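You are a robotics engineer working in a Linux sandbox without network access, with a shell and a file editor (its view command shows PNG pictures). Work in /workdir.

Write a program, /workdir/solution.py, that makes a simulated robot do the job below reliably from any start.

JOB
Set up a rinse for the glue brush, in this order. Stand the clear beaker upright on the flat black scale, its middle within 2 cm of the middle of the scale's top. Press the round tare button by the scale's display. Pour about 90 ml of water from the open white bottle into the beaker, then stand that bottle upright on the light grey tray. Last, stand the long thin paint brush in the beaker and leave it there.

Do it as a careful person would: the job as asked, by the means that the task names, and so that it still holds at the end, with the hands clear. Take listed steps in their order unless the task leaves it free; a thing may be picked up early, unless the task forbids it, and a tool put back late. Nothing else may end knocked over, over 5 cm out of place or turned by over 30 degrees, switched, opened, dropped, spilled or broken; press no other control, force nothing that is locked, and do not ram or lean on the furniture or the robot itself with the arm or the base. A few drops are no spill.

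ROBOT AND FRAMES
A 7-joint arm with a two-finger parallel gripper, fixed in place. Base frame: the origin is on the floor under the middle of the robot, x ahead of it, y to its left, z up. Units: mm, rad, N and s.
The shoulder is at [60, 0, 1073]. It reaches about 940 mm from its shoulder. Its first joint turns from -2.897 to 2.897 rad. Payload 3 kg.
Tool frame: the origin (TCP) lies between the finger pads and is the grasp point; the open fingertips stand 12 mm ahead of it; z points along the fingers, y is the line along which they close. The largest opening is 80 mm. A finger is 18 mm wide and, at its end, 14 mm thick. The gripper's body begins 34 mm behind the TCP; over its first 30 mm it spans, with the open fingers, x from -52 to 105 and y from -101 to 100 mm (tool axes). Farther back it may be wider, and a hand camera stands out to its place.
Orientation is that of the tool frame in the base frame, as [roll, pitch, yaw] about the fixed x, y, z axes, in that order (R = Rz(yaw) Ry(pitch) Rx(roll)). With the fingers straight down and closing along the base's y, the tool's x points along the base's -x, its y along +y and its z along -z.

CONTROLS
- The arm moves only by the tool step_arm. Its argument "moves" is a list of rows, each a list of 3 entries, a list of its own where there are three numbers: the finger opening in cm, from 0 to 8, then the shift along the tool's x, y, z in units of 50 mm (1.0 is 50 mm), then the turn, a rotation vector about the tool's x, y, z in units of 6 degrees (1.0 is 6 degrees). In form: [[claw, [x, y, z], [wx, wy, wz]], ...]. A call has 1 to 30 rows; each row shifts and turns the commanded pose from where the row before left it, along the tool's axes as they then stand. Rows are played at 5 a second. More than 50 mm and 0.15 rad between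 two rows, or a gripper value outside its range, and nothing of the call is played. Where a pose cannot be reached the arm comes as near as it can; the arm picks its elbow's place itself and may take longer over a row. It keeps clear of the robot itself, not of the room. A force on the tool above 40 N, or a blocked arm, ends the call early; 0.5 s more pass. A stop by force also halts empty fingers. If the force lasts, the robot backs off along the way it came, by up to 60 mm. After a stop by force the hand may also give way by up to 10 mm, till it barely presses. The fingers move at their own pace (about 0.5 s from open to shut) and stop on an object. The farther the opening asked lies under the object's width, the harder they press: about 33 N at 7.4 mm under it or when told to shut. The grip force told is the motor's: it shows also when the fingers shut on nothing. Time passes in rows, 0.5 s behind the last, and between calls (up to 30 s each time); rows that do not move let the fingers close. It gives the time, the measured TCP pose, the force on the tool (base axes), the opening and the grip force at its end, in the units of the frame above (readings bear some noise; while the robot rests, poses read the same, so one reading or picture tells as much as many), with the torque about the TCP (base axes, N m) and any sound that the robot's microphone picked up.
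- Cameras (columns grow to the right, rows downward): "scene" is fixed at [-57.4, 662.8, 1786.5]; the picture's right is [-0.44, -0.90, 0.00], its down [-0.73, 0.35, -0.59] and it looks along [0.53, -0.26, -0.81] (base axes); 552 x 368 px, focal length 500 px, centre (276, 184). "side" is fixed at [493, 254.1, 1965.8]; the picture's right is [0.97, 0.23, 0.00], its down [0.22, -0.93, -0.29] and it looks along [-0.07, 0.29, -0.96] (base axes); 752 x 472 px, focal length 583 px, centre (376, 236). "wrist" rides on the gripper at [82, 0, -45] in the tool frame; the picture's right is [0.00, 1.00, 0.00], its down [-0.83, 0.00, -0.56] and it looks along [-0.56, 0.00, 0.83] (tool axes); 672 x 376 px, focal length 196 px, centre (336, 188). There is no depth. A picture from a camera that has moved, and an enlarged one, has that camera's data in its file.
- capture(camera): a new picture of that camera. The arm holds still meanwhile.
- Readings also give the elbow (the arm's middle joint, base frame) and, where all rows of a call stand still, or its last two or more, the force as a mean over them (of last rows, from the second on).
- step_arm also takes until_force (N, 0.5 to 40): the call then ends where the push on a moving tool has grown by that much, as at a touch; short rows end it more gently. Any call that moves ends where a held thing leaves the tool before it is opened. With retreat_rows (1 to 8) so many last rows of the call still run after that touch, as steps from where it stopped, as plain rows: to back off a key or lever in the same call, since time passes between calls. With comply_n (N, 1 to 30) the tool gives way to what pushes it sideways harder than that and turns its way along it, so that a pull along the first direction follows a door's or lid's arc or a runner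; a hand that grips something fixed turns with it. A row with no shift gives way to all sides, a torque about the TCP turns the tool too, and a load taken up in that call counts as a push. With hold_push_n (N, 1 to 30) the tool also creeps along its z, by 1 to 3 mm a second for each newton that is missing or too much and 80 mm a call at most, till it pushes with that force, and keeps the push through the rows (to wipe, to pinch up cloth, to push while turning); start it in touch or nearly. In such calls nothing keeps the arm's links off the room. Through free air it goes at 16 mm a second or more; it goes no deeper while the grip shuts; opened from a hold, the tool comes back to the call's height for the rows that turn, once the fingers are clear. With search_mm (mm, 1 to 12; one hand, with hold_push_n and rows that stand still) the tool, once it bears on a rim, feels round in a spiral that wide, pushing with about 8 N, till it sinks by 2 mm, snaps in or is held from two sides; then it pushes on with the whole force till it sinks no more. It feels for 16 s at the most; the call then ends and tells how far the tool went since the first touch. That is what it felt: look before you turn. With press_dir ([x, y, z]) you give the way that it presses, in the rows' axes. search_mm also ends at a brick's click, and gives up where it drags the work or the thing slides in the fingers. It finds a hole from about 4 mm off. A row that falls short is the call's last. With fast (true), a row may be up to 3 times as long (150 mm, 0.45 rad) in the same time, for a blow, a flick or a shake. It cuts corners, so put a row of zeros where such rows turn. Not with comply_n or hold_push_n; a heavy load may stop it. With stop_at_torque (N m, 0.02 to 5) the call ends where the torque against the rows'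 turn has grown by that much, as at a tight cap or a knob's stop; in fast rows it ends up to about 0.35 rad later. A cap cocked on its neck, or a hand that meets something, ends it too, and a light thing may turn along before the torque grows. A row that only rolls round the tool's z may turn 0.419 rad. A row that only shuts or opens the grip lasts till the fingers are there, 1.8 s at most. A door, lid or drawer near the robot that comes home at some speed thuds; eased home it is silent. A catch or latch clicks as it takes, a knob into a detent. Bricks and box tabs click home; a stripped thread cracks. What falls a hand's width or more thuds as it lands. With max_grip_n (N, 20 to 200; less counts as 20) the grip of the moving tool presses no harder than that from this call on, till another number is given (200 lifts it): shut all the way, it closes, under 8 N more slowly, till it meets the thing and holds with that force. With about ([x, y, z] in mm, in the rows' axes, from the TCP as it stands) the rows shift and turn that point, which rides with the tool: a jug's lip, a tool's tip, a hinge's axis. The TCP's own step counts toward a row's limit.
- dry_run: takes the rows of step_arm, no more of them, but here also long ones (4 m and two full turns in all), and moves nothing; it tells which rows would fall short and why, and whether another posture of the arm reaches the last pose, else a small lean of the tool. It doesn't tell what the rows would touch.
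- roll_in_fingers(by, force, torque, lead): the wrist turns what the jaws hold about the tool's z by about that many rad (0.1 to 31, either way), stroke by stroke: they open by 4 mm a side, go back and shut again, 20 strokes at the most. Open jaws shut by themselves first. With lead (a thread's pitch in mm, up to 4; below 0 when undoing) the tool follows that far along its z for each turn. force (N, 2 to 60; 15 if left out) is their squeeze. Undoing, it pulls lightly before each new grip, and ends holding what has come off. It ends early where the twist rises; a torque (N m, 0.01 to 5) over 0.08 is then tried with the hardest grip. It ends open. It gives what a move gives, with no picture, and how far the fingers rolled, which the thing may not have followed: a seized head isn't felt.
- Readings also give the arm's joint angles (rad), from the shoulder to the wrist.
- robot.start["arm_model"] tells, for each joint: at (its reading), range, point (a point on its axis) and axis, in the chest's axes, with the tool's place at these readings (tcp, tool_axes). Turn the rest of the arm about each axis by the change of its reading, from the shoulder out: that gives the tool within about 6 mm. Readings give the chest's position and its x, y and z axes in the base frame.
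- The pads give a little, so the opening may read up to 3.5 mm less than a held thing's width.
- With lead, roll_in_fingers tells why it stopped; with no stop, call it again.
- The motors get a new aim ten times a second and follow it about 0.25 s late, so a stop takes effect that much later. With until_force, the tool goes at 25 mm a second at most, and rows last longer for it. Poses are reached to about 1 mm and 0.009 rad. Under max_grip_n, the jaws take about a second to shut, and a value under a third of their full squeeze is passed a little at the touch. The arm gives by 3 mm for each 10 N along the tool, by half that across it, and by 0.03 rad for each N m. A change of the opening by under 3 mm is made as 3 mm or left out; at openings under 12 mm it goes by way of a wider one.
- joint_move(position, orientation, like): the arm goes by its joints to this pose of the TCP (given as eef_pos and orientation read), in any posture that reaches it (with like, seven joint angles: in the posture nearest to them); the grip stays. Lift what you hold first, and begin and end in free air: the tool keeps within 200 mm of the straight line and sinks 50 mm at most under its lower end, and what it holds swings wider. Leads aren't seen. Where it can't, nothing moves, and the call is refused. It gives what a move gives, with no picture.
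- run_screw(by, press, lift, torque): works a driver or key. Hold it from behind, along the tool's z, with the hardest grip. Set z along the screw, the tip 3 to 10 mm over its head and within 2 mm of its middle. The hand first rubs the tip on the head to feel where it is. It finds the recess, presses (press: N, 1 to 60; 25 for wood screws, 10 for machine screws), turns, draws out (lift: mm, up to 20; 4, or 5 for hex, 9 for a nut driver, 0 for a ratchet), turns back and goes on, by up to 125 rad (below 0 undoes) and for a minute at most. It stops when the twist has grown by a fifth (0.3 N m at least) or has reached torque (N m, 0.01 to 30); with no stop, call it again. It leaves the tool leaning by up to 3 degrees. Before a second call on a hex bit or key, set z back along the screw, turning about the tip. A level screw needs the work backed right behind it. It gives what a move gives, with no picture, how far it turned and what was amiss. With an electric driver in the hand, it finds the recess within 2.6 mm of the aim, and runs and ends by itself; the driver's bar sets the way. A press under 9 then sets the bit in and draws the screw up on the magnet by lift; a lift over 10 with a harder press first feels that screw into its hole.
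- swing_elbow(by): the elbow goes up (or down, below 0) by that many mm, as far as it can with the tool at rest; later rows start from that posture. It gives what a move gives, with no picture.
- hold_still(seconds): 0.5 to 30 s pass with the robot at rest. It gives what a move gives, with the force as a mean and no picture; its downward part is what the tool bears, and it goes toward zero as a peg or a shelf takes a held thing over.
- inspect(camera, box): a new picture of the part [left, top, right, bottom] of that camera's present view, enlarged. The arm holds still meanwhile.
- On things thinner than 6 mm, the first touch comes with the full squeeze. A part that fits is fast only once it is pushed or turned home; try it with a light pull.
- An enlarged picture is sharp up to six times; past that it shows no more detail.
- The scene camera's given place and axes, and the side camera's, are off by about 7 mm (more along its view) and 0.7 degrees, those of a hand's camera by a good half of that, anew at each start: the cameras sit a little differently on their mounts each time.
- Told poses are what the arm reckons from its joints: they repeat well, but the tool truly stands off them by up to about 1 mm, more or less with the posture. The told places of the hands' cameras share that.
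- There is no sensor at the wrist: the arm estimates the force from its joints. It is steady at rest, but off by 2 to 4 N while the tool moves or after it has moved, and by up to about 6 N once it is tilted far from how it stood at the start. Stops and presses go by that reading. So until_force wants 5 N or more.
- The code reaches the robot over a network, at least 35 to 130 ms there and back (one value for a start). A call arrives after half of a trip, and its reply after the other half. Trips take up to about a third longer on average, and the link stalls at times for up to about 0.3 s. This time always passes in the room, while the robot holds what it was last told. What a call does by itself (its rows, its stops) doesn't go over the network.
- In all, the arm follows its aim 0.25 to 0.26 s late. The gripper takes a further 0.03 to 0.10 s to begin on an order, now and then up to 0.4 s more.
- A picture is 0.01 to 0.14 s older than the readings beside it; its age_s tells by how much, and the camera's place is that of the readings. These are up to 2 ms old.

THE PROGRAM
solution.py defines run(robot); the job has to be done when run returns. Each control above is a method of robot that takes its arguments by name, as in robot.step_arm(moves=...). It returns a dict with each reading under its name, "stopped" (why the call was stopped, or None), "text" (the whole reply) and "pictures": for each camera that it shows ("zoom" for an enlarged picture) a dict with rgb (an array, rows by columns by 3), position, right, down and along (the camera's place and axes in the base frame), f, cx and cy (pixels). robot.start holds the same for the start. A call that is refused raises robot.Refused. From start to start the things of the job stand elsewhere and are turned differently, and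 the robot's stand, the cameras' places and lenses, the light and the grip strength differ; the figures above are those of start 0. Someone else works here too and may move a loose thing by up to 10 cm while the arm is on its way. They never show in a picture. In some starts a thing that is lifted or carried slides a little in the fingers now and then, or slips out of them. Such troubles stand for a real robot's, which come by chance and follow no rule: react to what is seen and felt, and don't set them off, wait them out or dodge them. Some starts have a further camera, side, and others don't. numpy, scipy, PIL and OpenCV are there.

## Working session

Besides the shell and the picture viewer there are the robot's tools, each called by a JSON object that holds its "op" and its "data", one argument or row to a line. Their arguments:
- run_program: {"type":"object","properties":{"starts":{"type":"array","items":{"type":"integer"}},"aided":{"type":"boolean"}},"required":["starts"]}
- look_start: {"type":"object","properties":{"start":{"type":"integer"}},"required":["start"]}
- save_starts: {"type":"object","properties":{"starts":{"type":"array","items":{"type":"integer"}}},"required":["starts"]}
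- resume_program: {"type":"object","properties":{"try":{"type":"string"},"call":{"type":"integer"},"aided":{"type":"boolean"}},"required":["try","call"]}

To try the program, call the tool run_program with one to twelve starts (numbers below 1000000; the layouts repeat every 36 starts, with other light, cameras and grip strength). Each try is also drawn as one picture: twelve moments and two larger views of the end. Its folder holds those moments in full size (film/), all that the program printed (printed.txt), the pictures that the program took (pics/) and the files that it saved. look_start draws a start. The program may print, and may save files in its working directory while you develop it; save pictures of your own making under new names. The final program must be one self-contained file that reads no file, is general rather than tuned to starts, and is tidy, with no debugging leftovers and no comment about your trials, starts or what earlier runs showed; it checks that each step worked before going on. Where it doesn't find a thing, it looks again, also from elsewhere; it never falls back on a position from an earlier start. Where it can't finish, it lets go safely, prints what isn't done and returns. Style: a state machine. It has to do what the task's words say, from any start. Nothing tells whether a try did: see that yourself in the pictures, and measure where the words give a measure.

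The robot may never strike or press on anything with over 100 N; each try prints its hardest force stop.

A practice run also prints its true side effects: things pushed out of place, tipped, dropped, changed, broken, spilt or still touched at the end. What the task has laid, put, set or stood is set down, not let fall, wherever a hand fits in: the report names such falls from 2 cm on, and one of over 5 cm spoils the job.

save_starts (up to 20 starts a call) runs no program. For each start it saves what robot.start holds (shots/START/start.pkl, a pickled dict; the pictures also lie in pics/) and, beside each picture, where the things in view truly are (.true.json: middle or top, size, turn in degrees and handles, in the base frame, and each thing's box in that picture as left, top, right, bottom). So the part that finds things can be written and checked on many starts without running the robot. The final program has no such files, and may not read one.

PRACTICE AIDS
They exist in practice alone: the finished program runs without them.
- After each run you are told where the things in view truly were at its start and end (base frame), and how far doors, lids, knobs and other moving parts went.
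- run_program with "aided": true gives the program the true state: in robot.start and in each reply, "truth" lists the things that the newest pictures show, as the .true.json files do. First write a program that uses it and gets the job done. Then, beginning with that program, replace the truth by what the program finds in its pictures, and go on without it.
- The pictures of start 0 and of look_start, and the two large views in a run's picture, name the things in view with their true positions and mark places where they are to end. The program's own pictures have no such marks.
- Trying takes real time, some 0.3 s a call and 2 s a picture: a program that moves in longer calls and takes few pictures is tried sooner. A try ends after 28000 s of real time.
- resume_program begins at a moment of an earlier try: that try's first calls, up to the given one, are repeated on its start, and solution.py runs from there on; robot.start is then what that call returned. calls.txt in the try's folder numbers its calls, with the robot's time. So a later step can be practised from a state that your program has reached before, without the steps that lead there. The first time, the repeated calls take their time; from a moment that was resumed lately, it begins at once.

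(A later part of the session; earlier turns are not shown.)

{"op": "run_program", "data": {
  "starts": [565917,713787,668538,169977,938803,83786,855474,202162,910261,310541,762037,764540]
}}

```text
start 565917: the program ran to its end; ended at 349 s after 269 calls; force stops 0; side effects: none; picture: runs/044_start565917/film.png
truly, at the start (base frame, mm): beaker middle [478.0, 652.0, 938.0], turned -157.0 degrees; bench scale middle [610.0, 387.0, 909.0], turned -64.0 degrees; bench scale tare button middle [558.0, 299.0, 919.0], slid to -0.0 (shut 0.0, open 2.0); rinse water bottle middle [435.0, 278.0, 974.0], turned -11.0 degrees; parts tray middle [288.0, 634.0, 905.0], turned -26.0 degrees; small paint brush middle [252.0, 450.0, 905.0], turned 117.0 degrees
truly, at the end (base frame, mm): beaker middle [610.0, 384.0, 956.0], turned 155.0 degrees; bench scale middle [610.0, 387.0, 909.0], turned -64.0 degrees; bench scale tare button middle [558.0, 299.0, 919.0], slid to -0.0 (shut 0.0, open 2.0); rinse water bottle middle [288.0, 631.0, 981.0], turned 59.0 degrees; parts tray middle [288.0, 634.0, 905.0], turned -26.0 degrees; small paint brush middle [644.0, 373.0, 1018.0], turned 159.0 degrees; lid middle [552.0, 198.0, 908.0], turned -45.0 degrees; purple start button middle [622.0, 679.0, 1015.0], slid to -0.0 (shut 0.0, open 3.0)
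truly, parts that move: bench scale tare button slides from 0 (shut) to 2 (open) mm: -0 at the start, -0 to 1.5 on the way, -0 at the end; purple start button slides from 0 (shut) to 3 (open) mm: -0 at the start, -0 to -0 on the way, -0 at the end; cure time dial turns from 0 (shut) to 110 (open) degrees: 0 at the start, 0 to 0 on the way, 0 at the end; red emergency stop button slides from 0 (shut) to 6 (open) mm: 0 at the start, 0 to 0 on the way, 0 at the end; curing drawer slides from 0 (shut) to 115 (open) mm: 0 at the start, 0 to 0 on the way, 0 at the end; main switch turns from 0 (shut) to 90 (open) degrees: 90 at the start, 90 to 90 on the way, 90 at the end; blue reset button slides from 0 (shut) to 3 (open) mm: -0 at the start, -0 to -0 on the way, -0 at the end; conveyor switch turns from 0 (shut) to 70 (open) degrees: 0 at the start, 0 to 0 on the way, 0 at the end
take_beaker: the beaker isn't where it was
poured 90.4 g
all done

start 713787: the program ran to its end; ended at 323 s after 269 calls; force stops 0; side effects: none; picture: runs/044_start713787/film.png
truly, at the start (base frame, mm): beaker middle [424.0, 261.0, 938.0], turned 80.0 degrees; bench scale middle [626.0, 328.0, 909.0], turned -19.0 degrees; bench scale tare button middle [651.0, 229.0, 919.0], slid to -0.0 (shut 0.0, open 2.0); rinse water bottle middle [484.0, 151.0, 974.0], turned -137.0 degrees; parts tray middle [271.0, 428.0, 905.0], turned -111.0 degrees; small paint brush middle [153.0, 571.0, 905.0], turned 64.0 degrees; lid middle [516.0, 92.0, 908.0], turned -45.0 degrees; purple start button middle [587.0, 573.0, 1015.0], slid to -0.0 (shut 0.0, open 3.0); cure time dial middle [523.0, 636.0, 1019.0], turned to 0.0 degrees (shut 0.0, open 110.0); curing drawer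 middle [548.0, 598.0, 927.0], slid to 0.0 (shut 0.0, open 115.0)
truly, at the end (base frame, mm): beaker middle [628.0, 328.0, 956.0], turned 120.0 degrees; bench scale middle [626.0, 328.0, 909.0], turned -19.0 degrees; bench scale tare button middle [651.0, 229.0, 919.0], slid to -0.0 (shut 0.0, open 2.0); rinse water bottle middle [271.0, 427.0, 981.0], turned 136.0 degrees; parts tray middle [271.0, 428.0, 905.0], turned -111.0 degrees; small paint brush middle [616.0, 361.0, 1018.0], turned -67.0 degrees; purple start button middle [587.0, 573.0, 1015.0], slid to -0.0 (shut 0.0, open 3.0); lid middle [516.0, 92.0, 908.0], turned -45.0 degrees; cure time dial middle [523.0, 636.0, 1019.0], turned to 0.0 degrees (shut 0.0, open 110.0); curing drawer middle [548.0, 598.0, 927.0], slid to 0.0 (shut 0.0, open 115.0)
truly, parts that move: bench scale tare button slides from 0 (shut) to 2 (open) mm: -0 at the start, -0 to 1.5 on the way, -0 at the end; purple start button slides from 0 (shut) to 3 (open) mm: -0 at the start, -0 to -0 on the way, -0 at the end; cure time dial turns from 0 (shut) to 110 (open) degrees: 0 at the start, 0 to 0 on the way, 0 at the end; curing drawer slides from 0 (shut) to 115 (open) mm: 0 at the start, 0 to 0 on the way, 0 at the end; red emergency stop button slides from 0 (shut) to 6 (open) mm: 0 at the start, 0 to 0 on the way, 0 at the end; main switch turns from 0 (shut) to 90 (open) degrees: 90 at the start, 90 to 90 on the way, 90 at the end; conveyor switch turns from 0 (shut) to 70 (open) degrees: 0 at the start, 0 to 0 on the way, 0 at the end; blue reset button slides from 0 (shut) to 3 (open) mm: -0 at the start, -0 to -0 on the way, -0 at the end
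poured 90.2 g
all done

start 668538: the program ran to its end; ended at 333 s after 273 calls; force stops 0; side effects: none; picture: runs/044_start668538/film.png
truly, at the start (base frame, mm): beaker middle [414.0, 537.0, 938.0], turned 35.0 degrees; bench scale middle [683.0, 310.0, 909.0], turned -53.0 degrees; bench scale tare button middle [647.0, 214.0, 919.0], slid to -0.0 (shut 0.0, open 2.0); rinse water bottle middle [389.0, 163.0, 974.0], turned 17.0 degrees; parts tray middle [245.0, 404.0, 905.0], turned -73.0 degrees; small paint brush middle [79.0, 602.0, 905.0], turned -124.0 degrees; lid middle [516.0, 92.0, 908.0], turned -45.0 degrees
truly, at the end (base frame, mm): beaker middle [682.0, 313.0, 956.0], turned -4.0 degrees; bench scale middle [683.0, 310.0, 909.0], turned -53.0 degrees; bench scale tare button middle [647.0, 214.0, 919.0], slid to -0.0 (shut 0.0, open 2.0); rinse water bottle middle [247.0, 405.0, 981.0], turned 84.0 degrees; parts tray middle [245.0, 404.0, 905.0], turned -73.0 degrees; small paint brush middle [688.0, 277.0, 1018.0], turned 99.0 degrees; lid middle [516.0, 92.0, 908.0], turned -45.0 degrees; purple start button middle [587.0, 573.0, 1015.0], slid to -0.0 (shut 0.0, open 3.0); cure time dial middle [523.0, 636.0, 1019.0], turned to 0.0 degrees (shut 0.0, open 110.0); curing drawer middle [548.0, 598.0, 927.0], slid to 0.0 (shut 0.0, open 115.0)
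truly, parts that move: bench scale tare button slides from 0 (shut) to 2 (open) mm: -0 at the start, -0 to 1.5 on the way, -0 at the end; purple start button slides from 0 (shut) to 3 (open) mm: -0 at the start, -0 to -0 on the way, -0 at the end; cure time dial turns from 0 (shut) to 110 (open) degrees: 0 at the start, 0 to 0 on the way, 0 at the end; curing drawer slides from 0 (shut) to 115 (open) mm: 0 at the start, 0 to 0 on the way, 0 at the end; red emergency stop button slides from 0 (shut) to 6 (open) mm: 0 at the start, 0 to 0 on the way, 0 at the end; main switch turns from 0 (shut) to 90 (open) degrees: 90 at the start, 90 to 90 on the way, 90 at the end; conveyor switch turns from 0 (shut) to 70 (open) degrees: 0 at the start, 0 to 0 on the way, 0 at the end; blue reset button slides from 0 (shut) to 3 (open) mm: -0 at the start, -0 to -0 on the way, -0 at the end
poured 93.0 g
all done

start 169977: the program ran to its end; ended at 287 s after 243 calls; force stops 0; side effects: none; picture: runs/044_start169977/film.png
truly, at the start (base frame, mm): beaker middle [404.0, 284.0, 938.0], turned -28.0 degrees; bench scale middle [508.0, 436.0, 909.0], turned -55.0 degrees; bench scale tare button middle [469.0, 341.0, 919.0], slid to -0.0 (shut 0.0, open 2.0); rinse water bottle middle [284.0, 369.0, 974.0], turned -121.0 degrees; parts tray middle [209.0, 547.0, 905.0], turned -97.0 degrees; small paint brush middle [124.0, 477.0, 905.0], turned -45.0 degrees; lid middle [516.0, 163.0, 908.0], turned -45.0 degrees
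truly, at the end (base frame, mm): beaker middle [512.0, 436.0, 956.0], turned -9.0 degrees; bench scale middle [508.0, 436.0, 909.0], turned -55.0 degrees; bench scale tare button middle [469.0, 341.0, 919.0], slid to -0.0 (shut 0.0, open 2.0); rinse water bottle middle [209.0, 545.0, 981.0], turned -91.0 degrees; parts tray middle [209.0, 547.0, 905.0], turned -97.0 degrees; small paint brush middle [477.0, 429.0, 1018.0], turned 10.0 degrees; purple start button middle [587.0, 643.0, 1015.0], slid to -0.0 (shut 0.0, open 3.0); cure time dial middle [523.0, 707.0, 1019.0], turned to 0.0 degrees (shut 0.0, open 110.0); lid middle [516.0, 163.0, 908.0], turned -45.0 degrees; curing drawer middle [548.0, 668.0, 927.0], slid to 0.0 (shut 0.0, open 115.0); red emergency stop button middle [285.0, 702.0, 965.0], slid to 0.0 (shut 0.0, open 6.0); main switch middle [334.0, 737.0, 954.0], turned to 90.0 degrees (shut 0.0, open 90.0)
truly, parts that move: bench scale tare button slides from 0 (shut) to 2 (open) mm: -0 at the start, -0 to 1.5 on the way, -0 at the end; purple start button slides from 0 (shut) to 3 (open) mm: -0 at the start, -0 to -0 on the way, -0 at the end; cure time dial turns from 0 (shut) to 110 (open) degrees: 0 at the start, 0 to 0 on the way, 0 at the end; curing drawer slides from 0 (shut) to 115 (open) mm: 0 at the start, 0 to 0 on the way, 0 at the end; red emergency stop button slides from 0 (shut) to 6 (open) mm: 0 at the start, 0 to 0 on the way, 0 at the end; main switch turns from 0 (shut) to 90 (open) degrees: 90 at the start, 90 to 90 on the way, 90 at the end; conveyor switch turns from 0 (shut) to 70 (open) degrees: 0 at the start, 0 to 0 on the way, 0 at the end; blue reset button slides from 0 (shut) to 3 (open) mm: -0 at the start, -0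 to -0 on the way, -0 at the end
poured 90.7 g
all done

start 938803: the program ran to its end; ended at 296 s after 254 calls; force stops 0; side effects: none; picture: runs/044_start938803/film.png
truly, at the start (base frame, mm): beaker middle [390.0, 583.0, 938.0], turned 60.0 degrees; bench scale middle [640.0, 371.0, 909.0], turned -66.0 degrees; bench scale tare button middle [583.0, 286.0, 919.0], slid to -0.0 (shut 0.0, open 2.0); rinse water bottle middle [390.0, 262.0, 974.0], turned -139.0 degrees; parts tray middle [316.0, 480.0, 905.0], turned -15.0 degrees; small paint brush middle [155.0, 448.0, 905.0], turned 120.0 degrees; red emergency stop button middle [285.0, 702.0, 965.0], slid to 0.0 (shut 0.0, open 6.0); main switch middle [334.0, 737.0, 954.0], turned to 90.0 degrees (shut 0.0, open 90.0); blue reset button middle [232.0, 762.0, 950.0], slid to -0.0 (shut 0.0, open 3.0); conveyor switch middle [291.0, 779.0, 954.0], turned to 0.0 degrees (shut 0.0, open 70.0)
truly, at the end (base frame, mm): beaker middle [640.0, 371.0, 956.0], turned 20.0 degrees; bench scale middle [640.0, 371.0, 909.0], turned -66.0 degrees; bench scale tare button middle [583.0, 286.0, 919.0], slid to -0.0 (shut 0.0, open 2.0); rinse water bottle middle [315.0, 481.0, 981.0], turned -89.0 degrees; parts tray middle [316.0, 480.0, 905.0], turned -15.0 degrees; small paint brush middle [663.0, 344.0, 1018.0], turned 128.0 degrees; lid middle [516.0, 163.0, 908.0], turned -45.0 degrees; purple start button middle [587.0, 643.0, 1015.0], slid to -0.0 (shut 0.0, open 3.0); cure time dial middle [523.0, 707.0, 1019.0], turned to 0.0 degrees (shut 0.0, open 110.0)
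truly, parts that move: bench scale tare button slides from 0 (shut) to 2 (open) mm: -0 at the start, -0 to 1.5 on the way, -0 at the end; red emergency stop button slides from 0 (shut) to 6 (open) mm: 0 at the start, 0 to 0 on the way, 0 at the end; main switch turns from 0 (shut) to 90 (open) degrees: 90 at the start, 90 to 90 on the way, 90 at the end; blue reset button slides from 0 (shut) to 3 (open) mm: -0 at the start, -0 to -0 on the way, -0 at the end; conveyor switch turns from 0 (shut) to 70 (open) degrees: 0 at the start, 0 to 0 on the way, 0 at the end; purple start button slides from 0 (shut) to 3 (open) mm: -0 at the start, -0 to -0 on the way, -0 at the end; cure time dial turns from 0 (shut) to 110 (open) degrees: 0 at the start, 0 to 0 on the way, 0 at the end; curing drawer slides from 0 (shut) to 115 (open) mm: 0 at the start, 0 to 0 on the way, 0 at the end
poured 89.5 g
all done

start 83786: the program ran to its end; ended at 384 s after 334 calls; force stops 0; side effects: none; picture: runs/044_start83786/film.png
truly, at the start (base frame, mm): beaker middle [411.0, 678.0, 938.0], turned -44.0 degrees; bench scale middle [714.0, 382.0, 909.0], turned -19.0 degrees; bench scale tare button middle [739.0, 283.0, 919.0], slid to -0.0 (shut 0.0, open 2.0); rinse water bottle middle [446.0, 306.0, 974.0], turned 86.0 degrees; parts tray middle [292.0, 499.0, 905.0], turned -66.0 degrees; small paint brush middle [92.0, 561.0, 905.0], turned 139.0 degrees; lid middle [516.0, 163.0, 908.0], turned -45.0 degrees
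truly, at the end (base frame, mm): beaker middle [715.0, 383.0, 956.0], turned -25.0 degrees; bench scale middle [714.0, 382.0, 909.0], turned -19.0 degrees; bench scale tare button middle [739.0, 283.0, 919.0], slid to -0.0 (shut 0.0, open 2.0); rinse water bottle middle [293.0, 498.0, 981.0], turned 106.0 degrees; parts tray middle [292.0, 499.0, 905.0], turned -66.0 degrees; small paint brush middle [747.0, 367.0, 1018.0], turned 153.0 degrees; lid middle [516.0, 163.0, 908.0], turned -45.0 degrees; purple start button middle [587.0, 643.0, 1015.0], slid to -0.0 (shut 0.0, open 3.0)
truly, parts that move: bench scale tare button slides from 0 (shut) to 2 (open) mm: -0 at the start, -0 to 1.4 on the way, -0 at the end; purple start button slides from 0 (shut) to 3 (open) mm: -0 at the start, -0 to -0 on the way, -0 at the end; cure time dial turns from 0 (shut) to 110 (open) degrees: 0 at the start, 0 to 0 on the way, 0 at the end; curing drawer slides from 0 (shut) to 115 (open) mm: 0 at the start, 0 to 0 on the way, 0 at the end; red emergency stop button slides from 0 (shut) to 6 (open) mm: 0 at the start, 0 to 0 on the way, 0 at the end; main switch turns from 0 (shut) to 90 (open) degrees: 90 at the start, 90 to 90 on the way, 90 at the end; blue reset button slides from 0 (shut) to 3 (open) mm: -0 at the start, -0 to -0 on the way, -0 at the end; conveyor switch turns from 0 (shut) to 70 (open) degrees: 0 at the start, 0 to 0 on the way, 0 at the end
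tare: the display shows 30.0 after the tare
poured 90.1 g
all done

start 855474: the program ran to its end; ended at 333 s after 283 calls; force stops 0; side effects: none; picture: runs/044_start855474/film.png
truly, at the start (base frame, mm): beaker middle [380.0, 409.0, 938.0], turned 151.0 degrees; bench scale middle [711.0, 363.0, 909.0], turned 0.0 degrees; bench scale tare button middle [766.0, 277.0, 919.0], slid to -0.0 (shut 0.0, open 2.0); rinse water bottle middle [435.0, 325.0, 974.0], turned 140.0 degrees; parts tray middle [177.0, 684.0, 905.0], turned 136.0 degrees; small paint brush middle [189.0, 472.0, 905.0], turned -45.0 degrees; red emergency stop button middle [356.0, 702.0, 965.0], slid to 0.0 (shut 0.0, open 6.0)
truly, at the end (base frame, mm): beaker middle [712.0, 364.0, 956.0], turned -168.0 degrees; bench scale middle [711.0, 363.0, 909.0], turned 0.0 degrees; bench scale tare button middle [766.0, 277.0, 919.0], slid to -0.0 (shut 0.0, open 2.0); rinse water bottle middle [176.0, 683.0, 981.0], turned 145.0 degrees; parts tray middle [177.0, 685.0, 905.0], turned 136.0 degrees; small paint brush middle [713.0, 400.0, 1018.0], turned -91.0 degrees; lid middle [587.0, 163.0, 908.0], turned -45.0 degrees; purple start button middle [658.0, 643.0, 1015.0], slid to -0.0 (shut 0.0, open 3.0)
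truly, parts that move: bench scale tare button slides from 0 (shut) to 2 (open) mm: -0 at the start, -0 to 1.4 on the way, -0 at the end; red emergency stop button slides from 0 (shut) to 6 (open) mm: 0 at the start, 0 to 0 on the way, 0 at the end; purple start button slides from 0 (shut) to 3 (open) mm: -0 at the start, -0 to -0 on the way, -0 at the end; cure time dial turns from 0 (shut) to 110 (open) degrees: 0 at the start, 0 to 0 on the way, 0 at the end; main switch turns from 0 (shut) to 90 (open) degrees: 90 at the start, 90 to 90 on the way, 90 at the end; curing drawer slides from 0 (shut) to 115 (open) mm: 0 at the start, 0 to 0 on the way, 0 at the end; conveyor switch turns from 0 (shut) to 70 (open) degrees: 0 at the start, 0 to 0 on the way, 0 at the end; blue reset button slides from 0 (shut) to 3 (open) mm: -0 at the start, -0 to -0 on the way, -0 at the end
poured 91.2 g
all done

start 202162: the program ran to its end; ended at 390 s after 341 calls; force stops 0; side effects: none; picture: runs/044_start202162/film.png
truly, at the start (base frame, mm): beaker middle [441.0, 378.0, 938.0], turned -41.0 degrees; bench scale middle [691.0, 375.0, 909.0], turned -24.0 degrees; bench scale tare button middle [707.0, 274.0, 919.0], slid to -0.0 (shut 0.0, open 2.0); rinse water bottle middle [454.0, 238.0, 974.0], turned -146.0 degrees; parts tray middle [339.0, 591.0, 905.0], turned -56.0 degrees; small paint brush middle [102.0, 683.0, 905.0], turned 147.0 degrees
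truly, at the end (base frame, mm): beaker middle [694.0, 376.0, 956.0], turned -100.0 degrees; bench scale middle [691.0, 375.0, 909.0], turned -24.0 degrees; bench scale tare button middle [707.0, 274.0, 919.0], slid to -0.0 (shut 0.0, open 2.0); rinse water bottle middle [340.0, 591.0, 981.0], turned 84.0 degrees; parts tray middle [339.0, 591.0, 905.0], turned -56.0 degrees; small paint brush middle [719.0, 351.0, 1018.0], turned 139.0 degrees; lid middle [551.0, 198.0, 908.0], turned -45.0 degrees; purple start button middle [622.0, 679.0, 1015.0], slid to -0.0 (shut 0.0, open 3.0)
truly, parts that move: bench scale tare button slides from 0 (shut) to 2 (open) mm: -0 at the start, -0 to 1.5 on the way, -0 at the end; purple start button slides from 0 (shut) to 3 (open) mm: -0 at the start, -0 to -0 on the way, -0 at the end; red emergency stop button slides from 0 (shut) to 6 (open) mm: 0 at the start, 0 to 0 on the way, 0 at the end; cure time dial turns from 0 (shut) to 110 (open) degrees: 0 at the start, 0 to 0 on the way, 0 at the end; main switch turns from 0 (shut) to 90 (open) degrees: 90 at the start, 90 to 90 on the way, 90 at the end; curing drawer slides from 0 (shut) to 115 (open) mm: 0 at the start, 0 to 0 on the way, 0 at the end; conveyor switch turns from 0 (shut) to 70 (open) degrees: 0 at the start, 0 to 0 on the way, 0 at the end; blue reset button slides from 0 (shut) to 3 (open) mm: -0 at the start, -0 to -0 on the way, -0 at the end
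tare: the beaker isn't where it was
poured 91.9 g
all done

start 910261: the program ran to its end; ended at 301 s after 245 calls; force stops 0; side effects: none; picture: runs/044_start910261/film.png
truly, at the start (base frame, mm): beaker middle [437.0, 286.0, 938.0], turned 18.0 degrees; bench scale middle [667.0, 343.0, 909.0], turned -12.0 degrees; bench scale tare button middle [703.0, 248.0, 919.0], slid to -0.0 (shut 0.0, open 2.0); rinse water bottle middle [499.0, 199.0, 974.0], turned 9.0 degrees; parts tray middle [335.0, 530.0, 905.0], turned 96.0 degrees; small paint brush middle [58.0, 614.0, 905.0], turned 150.0 degrees
truly, at the end (base frame, mm): beaker middle [667.0, 343.0, 956.0], turned 38.0 degrees; bench scale middle [667.0, 343.0, 909.0], turned -12.0 degrees; bench scale tare button middle [703.0, 248.0, 919.0], slid to -0.0 (shut 0.0, open 2.0); rinse water bottle middle [335.0, 529.0, 981.0], turned 79.0 degrees; parts tray middle [335.0, 530.0, 905.0], turned 96.0 degrees; small paint brush middle [682.0, 310.0, 1018.0], turned 113.0 degrees; lid middle [552.0, 127.0, 908.0], turned -45.0 degrees; purple start button middle [622.0, 608.0, 1015.0], slid to -0.0 (shut 0.0, open 3.0); cure time dial middle [559.0, 672.0, 1019.0], turned to 0.0 degrees (shut 0.0, open 110.0); curing drawer middle [584.0, 633.0, 927.0], slid to 0.0 (shut 0.0, open 115.0)
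truly, parts that move: bench scale tare button slides from 0 (shut) to 2 (open) mm: -0 at the start, -0 to 1.4 on the way, -0 at the end; purple start button slides from 0 (shut) to 3 (open) mm: -0 at the start, -0 to -0 on the way, -0 at the end; cure time dial turns from 0 (shut) to 110 (open) degrees: 0 at the start, 0 to 0 on the way, 0 at the end; curing drawer slides from 0 (shut) to 115 (open) mm: 0 at the start, 0 to 0 on the way, 0 at the end; red emergency stop button slides from 0 (shut) to 6 (open) mm: 0 at the start, 0 to 0 on the way, 0 at the end; main switch turns from 0 (shut) to 90 (open) degrees: 90 at the start, 90 to 90 on the way, 90 at the end; conveyor switch turns from 0 (shut) to 70 (open) degrees: 0 at the start, 0 to 0 on the way, 0 at the end; blue reset button slides from 0 (shut) to 3 (open) mm: -0 at the start, -0 to -0 on the way, -0 at the end
poured 92.2 g
all done

start 310541: the program ran to its end; ended at 305 s after 262 calls; force stops 0; side effects: none; picture: runs/044_start310541/film.png
truly, at the start (base frame, mm): beaker middle [542.0, 547.0, 938.0], turned 106.0 degrees; bench scale middle [596.0, 364.0, 909.0], turned -59.0 degrees; bench scale tare button middle [551.0, 272.0, 919.0], slid to -0.0 (shut 0.0, open 2.0); rinse water bottle middle [270.0, 387.0, 974.0], turned -106.0 degrees; parts tray middle [317.0, 568.0, 905.0], turned 33.0 degrees; small paint brush middle [119.0, 611.0, 905.0], turned 59.0 degrees
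truly, at the end (base frame, mm): beaker middle [599.0, 359.0, 956.0], turned 76.0 degrees; bench scale middle [596.0, 364.0, 909.0], turned -59.0 degrees; bench scale tare button middle [551.0, 272.0, 919.0], slid to -0.0 (shut 0.0, open 2.0); rinse water bottle middle [317.0, 567.0, 981.0], turned -76.0 degrees; parts tray middle [318.0, 568.0, 905.0], turned 33.0 degrees; small paint brush middle [577.0, 388.0, 1018.0], turned -51.0 degrees; lid middle [516.0, 163.0, 908.0], turned -45.0 degrees; purple start button middle [587.0, 643.0, 1015.0], slid to -0.0 (shut 0.0, open 3.0); cure time dial middle [523.0, 707.0, 1019.0], turned to 0.0 degrees (shut 0.0, open 110.0); curing drawer middle [548.0, 668.0, 927.0], slid to 0.0 (shut 0.0, open 115.0)
truly, parts that move: bench scale tare button slides from 0 (shut) to 2 (open) mm: -0 at the start, -0 to 1.6 on the way, -0 at the end; purple start button slides from 0 (shut) to 3 (open) mm: -0 at the start, -0 to -0 on the way, -0 at the end; cure time dial turns from 0 (shut) to 110 (open) degrees: 0 at the start, 0 to 0 on the way, 0 at the end; curing drawer slides from 0 (shut) to 115 (open) mm: 0 at the start, 0 to 0 on the way, 0 at the end; red emergency stop button slides from 0 (shut) to 6 (open) mm: 0 at the start, 0 to 0 on the way, 0 at the end; main switch turns from 0 (shut) to 90 (open) degrees: 90 at the start, 90 to 90 on the way, 90 at the end; blue reset button slides from 0 (shut) to 3 (open) mm: -0 at the start, -0 to -0 on the way, -0 at the end; conveyor switch turns from 0 (shut) to 70 (open) degrees: 0 at the start, 0 to 0 on the way, 0 at the end
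poured 92.0 g
all done

start 762037: the program ran to its end; ended at 312 s after 271 calls; force stops 0; side effects: none; picture: runs/044_start762037/film.png
truly, at the start (base frame, mm): beaker middle [426.0, -160.0, 938.0], turned 159.0 degrees; bench scale middle [705.0, -224.0, 909.0], turned -51.0 degrees; bench scale tare button middle [672.0, -321.0, 919.0], slid to -0.0 (shut 0.0, open 2.0); rinse water bottle middle [469.0, 153.0, 974.0], turned 89.0 degrees; parts tray middle [475.0, 362.0, 905.0], turned 14.0 degrees; small paint brush middle [370.0, 200.0, 905.0], turned -90.0 degrees; red emergency stop button middle [648.0, 245.0, 965.0], slid to 0.0 (shut 0.0, open 6.0); main switch middle [707.0, 235.0, 954.0], turned to 90.0 degrees (shut 0.0, open 90.0); cure time dial middle [820.0, 80.0, 1019.0], turned to 0.0 degrees (shut 0.0, open 110.0); purple start button middle [820.0, -10.0, 1015.0], slid to -0.0 (shut 0.0, open 3.0); blue reset button middle [653.0, 325.0, 950.0], slid to -0.0 (shut 0.0, open 3.0); conveyor switch middle [707.0, 295.0, 954.0], turned to 0.0 degrees (shut 0.0, open 70.0)
truly, at the end (base frame, mm): beaker middle [705.0, -223.0, 956.0], turned 129.0 degrees; bench scale middle [705.0, -224.0, 909.0], turned -51.0 degrees; bench scale tare button middle [672.0, -321.0, 919.0], slid to -0.0 (shut 0.0, open 2.0); rinse water bottle middle [474.0, 364.0, 981.0], turned 119.0 degrees; parts tray middle [475.0, 362.0, 905.0], turned 14.0 degrees; small paint brush middle [740.0, -217.0, 1018.0], turned -170.0 degrees; purple start button middle [820.0, -10.0, 1015.0], slid to -0.0 (shut 0.0, open 3.0); lid middle [430.0, -300.0, 908.0], turned -90.0 degrees; cure time dial middle [820.0, 80.0, 1019.0], turned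 to 0.0 degrees (shut 0.0, open 110.0); curing drawer middle [810.0, 35.0, 927.0], slid to 0.0 (shut 0.0, open 115.0)
truly, parts that move: bench scale tare button slides from 0 (shut) to 2 (open) mm: -0 at the start, -0 to 2 on the way, -0 at the end; red emergency stop button slides from 0 (shut) to 6 (open) mm: 0 at the start, 0 to 0 on the way, 0 at the end; main switch turns from 0 (shut) to 90 (open) degrees: 90 at the start, 90 to 90 on the way, 90 at the end; cure time dial turns from 0 (shut) to 110 (open) degrees: 0 at the start, 0 to 0 on the way, 0 at the end; purple start button slides from 0 (shut) to 3 (open) mm: -0 at the start, -0 to -0 on the way, -0 at the end; blue reset button slides from 0 (shut) to 3 (open) mm: -0 at the start, -0 to -0 on the way, -0 at the end; conveyor switch turns from 0 (shut) to 70 (open) degrees: 0 at the start, 0 to 0 on the way, 0 at the end; curing drawer slides from 0 (shut) to 115 (open) mm: 0 at the start, 0 to 0 on the way, 0 at the end
poured 89.9 g
all done

start 764540: the program ran to its end; ended at 388 s after 314 calls; force stops 0; side effects: none; picture: runs/044_start764540/film.png
truly, at the start (base frame, mm): beaker middle [542.0, 450.0, 938.0], turned 170.0 degrees; bench scale middle [717.0, 308.0, 909.0], turned -44.0 degrees; bench scale tare button middle [697.0, 208.0, 919.0], slid to -0.0 (shut 0.0, open 2.0); rinse water bottle middle [233.0, 434.0, 974.0], turned 37.0 degrees; parts tray middle [333.0, 494.0, 905.0], turned 158.0 degrees; small paint brush middle [52.0, 581.0, 905.0], turned -75.0 degrees; purple start button middle [587.0, 573.0, 1015.0], slid to -0.0 (shut 0.0, open 3.0); red emergency stop button middle [285.0, 631.0, 965.0], slid to 0.0 (shut 0.0, open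 6.0); cure time dial middle [523.0, 636.0, 1019.0], turned to 0.0 degrees (shut 0.0, open 110.0); main switch middle [334.0, 666.0, 954.0], turned to 90.0 degrees (shut 0.0, open 90.0)
truly, at the end (base frame, mm): beaker middle [717.0, 314.0, 956.0], turned 135.0 degrees; bench scale middle [717.0, 308.0, 909.0], turned -44.0 degrees; bench scale tare button middle [697.0, 208.0, 919.0], slid to -0.0 (shut 0.0, open 2.0); rinse water bottle middle [333.0, 493.0, 981.0], turned 53.0 degrees; parts tray middle [333.0, 494.0, 905.0], turned 158.0 degrees; small paint brush middle [746.0, 291.0, 1018.0], turned 142.0 degrees; lid middle [516.0, 92.0, 908.0], turned -45.0 degrees; purple start button middle [587.0, 573.0, 1015.0], slid to -0.0 (shut 0.0, open 3.0); cure time dial middle [523.0, 636.0, 1019.0], turned to 0.0 degrees (shut 0.0, open 110.0)
truly, parts that move: bench scale tare button slides from 0 (shut) to 2 (open) mm: -0 at the start, -0 to 1.5 on the way, -0 at the end; purple start button slides from 0 (shut) to 3 (open) mm: -0 at the start, -0 to -0 on the way, -0 at the end; red emergency stop button slides from 0 (shut) to 6 (open) mm: 0 at the start, 0 to 0 on the way, 0 at the end; cure time dial turns from 0 (shut) to 110 (open) degrees: 0 at the start, 0 to 0 on the way, 0 at the end; main switch turns from 0 (shut) to 90 (open) degrees: 90 at the start, 90 to 90 on the way, 90 at the end; curing drawer slides from 0 (shut) to 115 (open) mm: 0 at the start, 0 to 0 on the way, 0 at the end; conveyor switch turns from 0 (shut) to 70 (open) degrees: 0 at the start, 0 to 0 on the way, 0 at the end; blue reset button slides from 0 (shut) to 3 (open) mm: -0 at the start, -0 to -0 on the way, -0 at the end
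poured 90.8 g
place_brush: the arm stopped short (stopped in row 3: the held thing left the tool; the commanded pose is now the measured one)
place_brush: the brush has slid or turned in the fingers
all done
```

```bash
cd /workdir; ls runs/044_start83786 runs/044_start83786/film; ls runs/044_start83786/pics | tail -5; python - <<'E'
import glob,cv2,numpy as np
ims=[]
for s in [565917, 713787, 668538, 169977, 938803, 83786, 855474, 202162, 910261, 310541, 762037, 764540]:
    im=cv2.imread(f'runs/044_start{s}/film.png')[600:,640:]
    f=sorted(glob.glob(f'runs/044_start{s}/pics/*wrist.png'))[-2];im=cv2.imread(f)[20:300,150:520];im=cv2.resize(im,None,fx=1.3,fy=1.3,interpolation=cv2.INTER_CUBIC)
    cv2.putText(im,str(s),(5,20),0,0.7,(0,255,255),2);ims.append(im)
cv2.imwrite('dev/out.png',np.vstack([np.hstack(ims[i:i+4]) for i in (0,4,8)]))
E
for s in 83786 202162 764540; do echo == $s; cat runs/044_start$s/printed.txt; done; sed -n 50,85p runs/044_start83786/calls.txt | cut -c1-160
```

```text
runs/044_start83786:
calls.txt
film
film.png
pics
printed.txt
solution.py

runs/044_start83786/film:
00_0s.png
01_27s.png
02_68s.png
03_92s.png
04_109s.png
05_131s.png
06_157s.png
07_197s.png
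08_231s.png
09_288s.png
10_338s.png
11_384s.png
362_wrist.png
365_wrist.json
365_wrist.png
368_wrist.json
368_wrist.png
== 83786
tare: the display shows 30.0 after the tare
poured 90.1 g
all done
== 202162
tare: the beaker isn't where it was
poured 91.9 g
all done
== 764540
poured 90.8 g
place_brush: the arm stopped short (stopped in row 3: the held thing left the tool; the commanded pose is now the measured one)
place_brush: the brush has slid or turned in the fingers
all done
50 83.3 s capture
51 84.5 s step_arm
52 84.6 s capture
53 85.8 s step_arm
54 85.8 s capture
55 92.2 s step_arm
56 93.4 s step_arm
57 95.1 s step_arm
58 95.2 s capture
59 97.5 s step_arm
60 99.9 s joint_move
61 101.5 s step_arm
62 101.5 s capture
63 103.7 s step_arm
64 103.7 s capture
65 107.1 s step_arm
66 107.1 s capture
67 109.5 s step_arm
68 109.5 s capture
69 111.7 s step_arm
70 113.0 s step_arm
71 113.1 s inspect
72 115.5 s step_arm
73 117.5 s joint_move
74 118.8 s step_arm
75 118.9 s capture
76 121.2 s joint_move
77 122.1 s step_arm
78 122.2 s capture
79 124.5 s joint_move
80 125.4 s step_arm
81 125.5 s capture
82 130.7 s joint_move
83 131.6 s step_arm
84 131.6 s capture
85 133.6 s step_arm
```

View /workdir/dev/out.png

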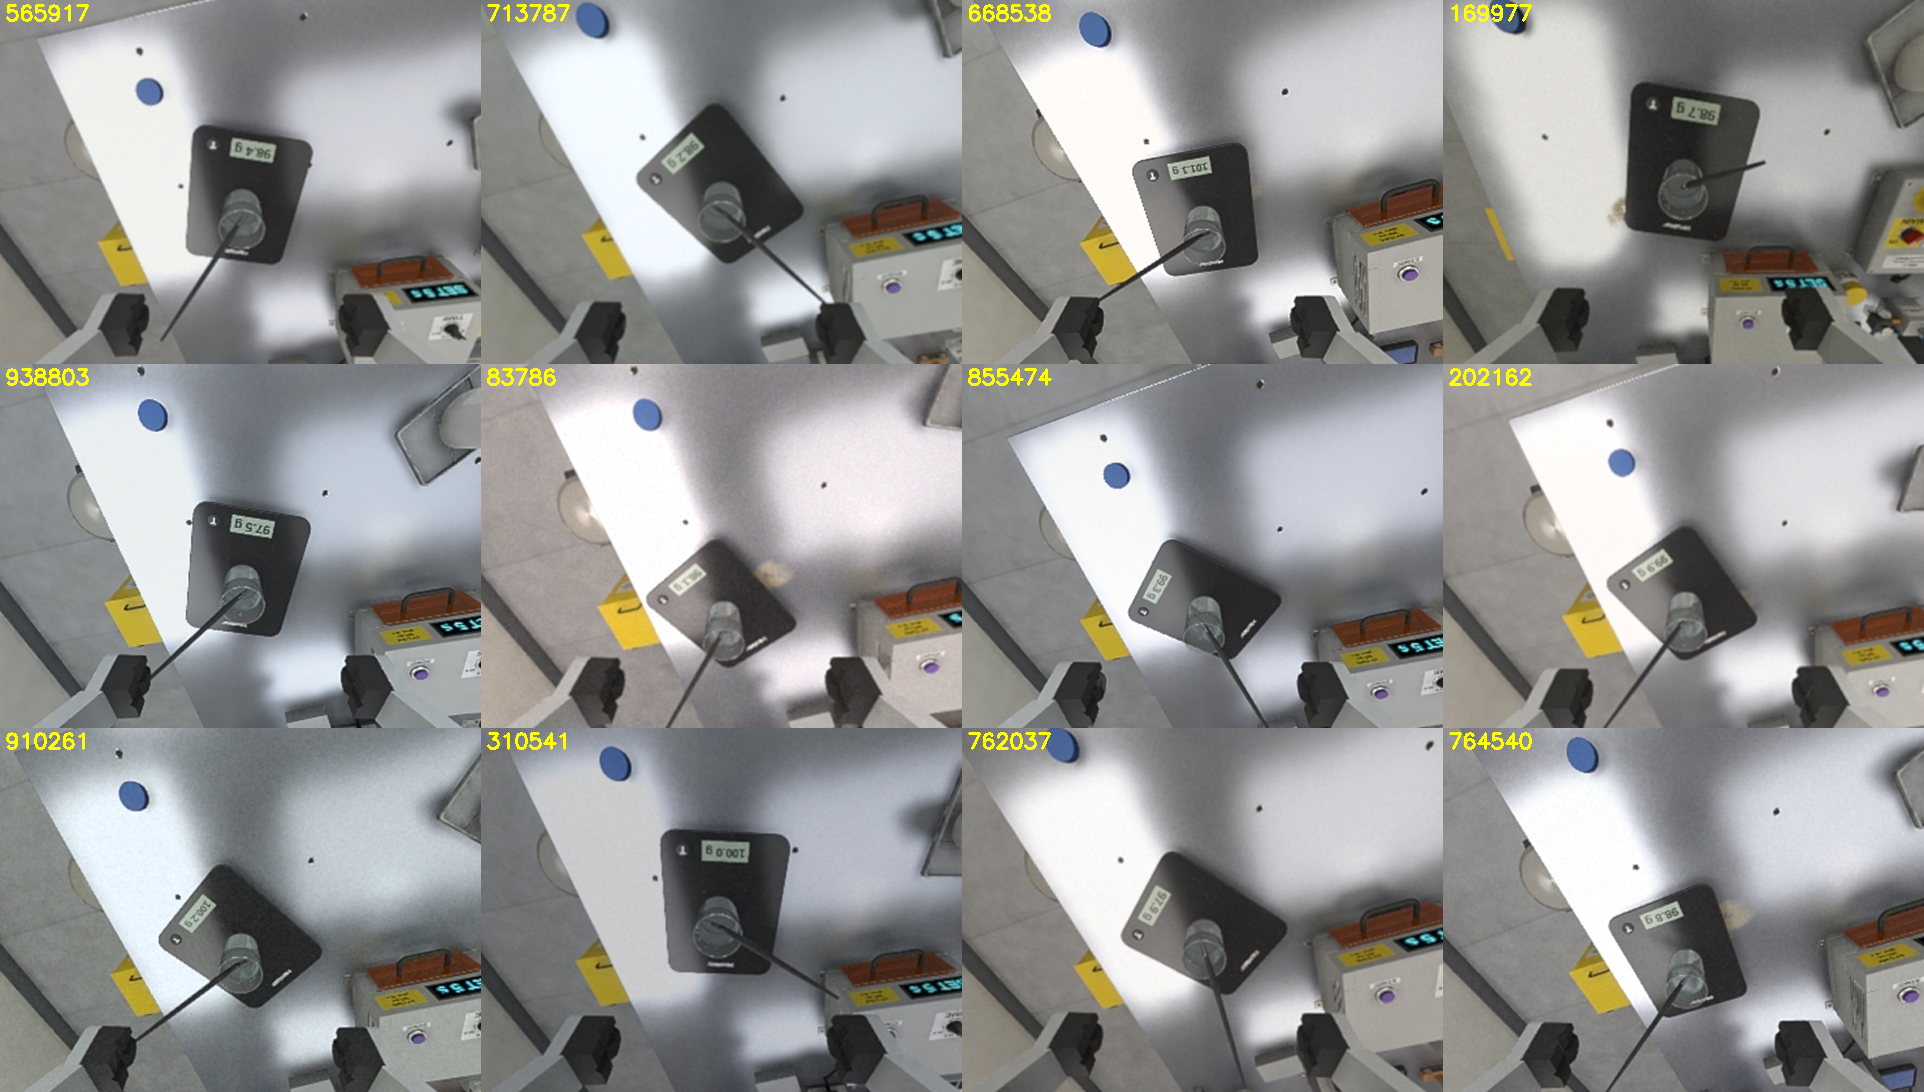

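```bash
cd /workdir && cmp solution.py dev/final_d.py && echo same && wc -l solution.py && python -m py_compile solution.py && echo compiles && grep -nE "open\(|pickle|truth|np\.load|imread|imwrite|\.save\(|probe|DEV|start ?[0-9]" solution.py | head -20; ls; ls -d */044* 2>/dev/null | head -20
```

```text
same
1792 solution.py
compiles
__pycache__
dev
pics
runs
shots
solution.py
src
start0
tt.py
runs/044_start169977
runs/044_start202162
runs/044_start310541
runs/044_start565917
runs/044_start668538
runs/044_start713787
runs/044_start762037
runs/044_start764540
runs/044_start83786
runs/044_start855474
runs/044_start910261
runs/044_start938803
```

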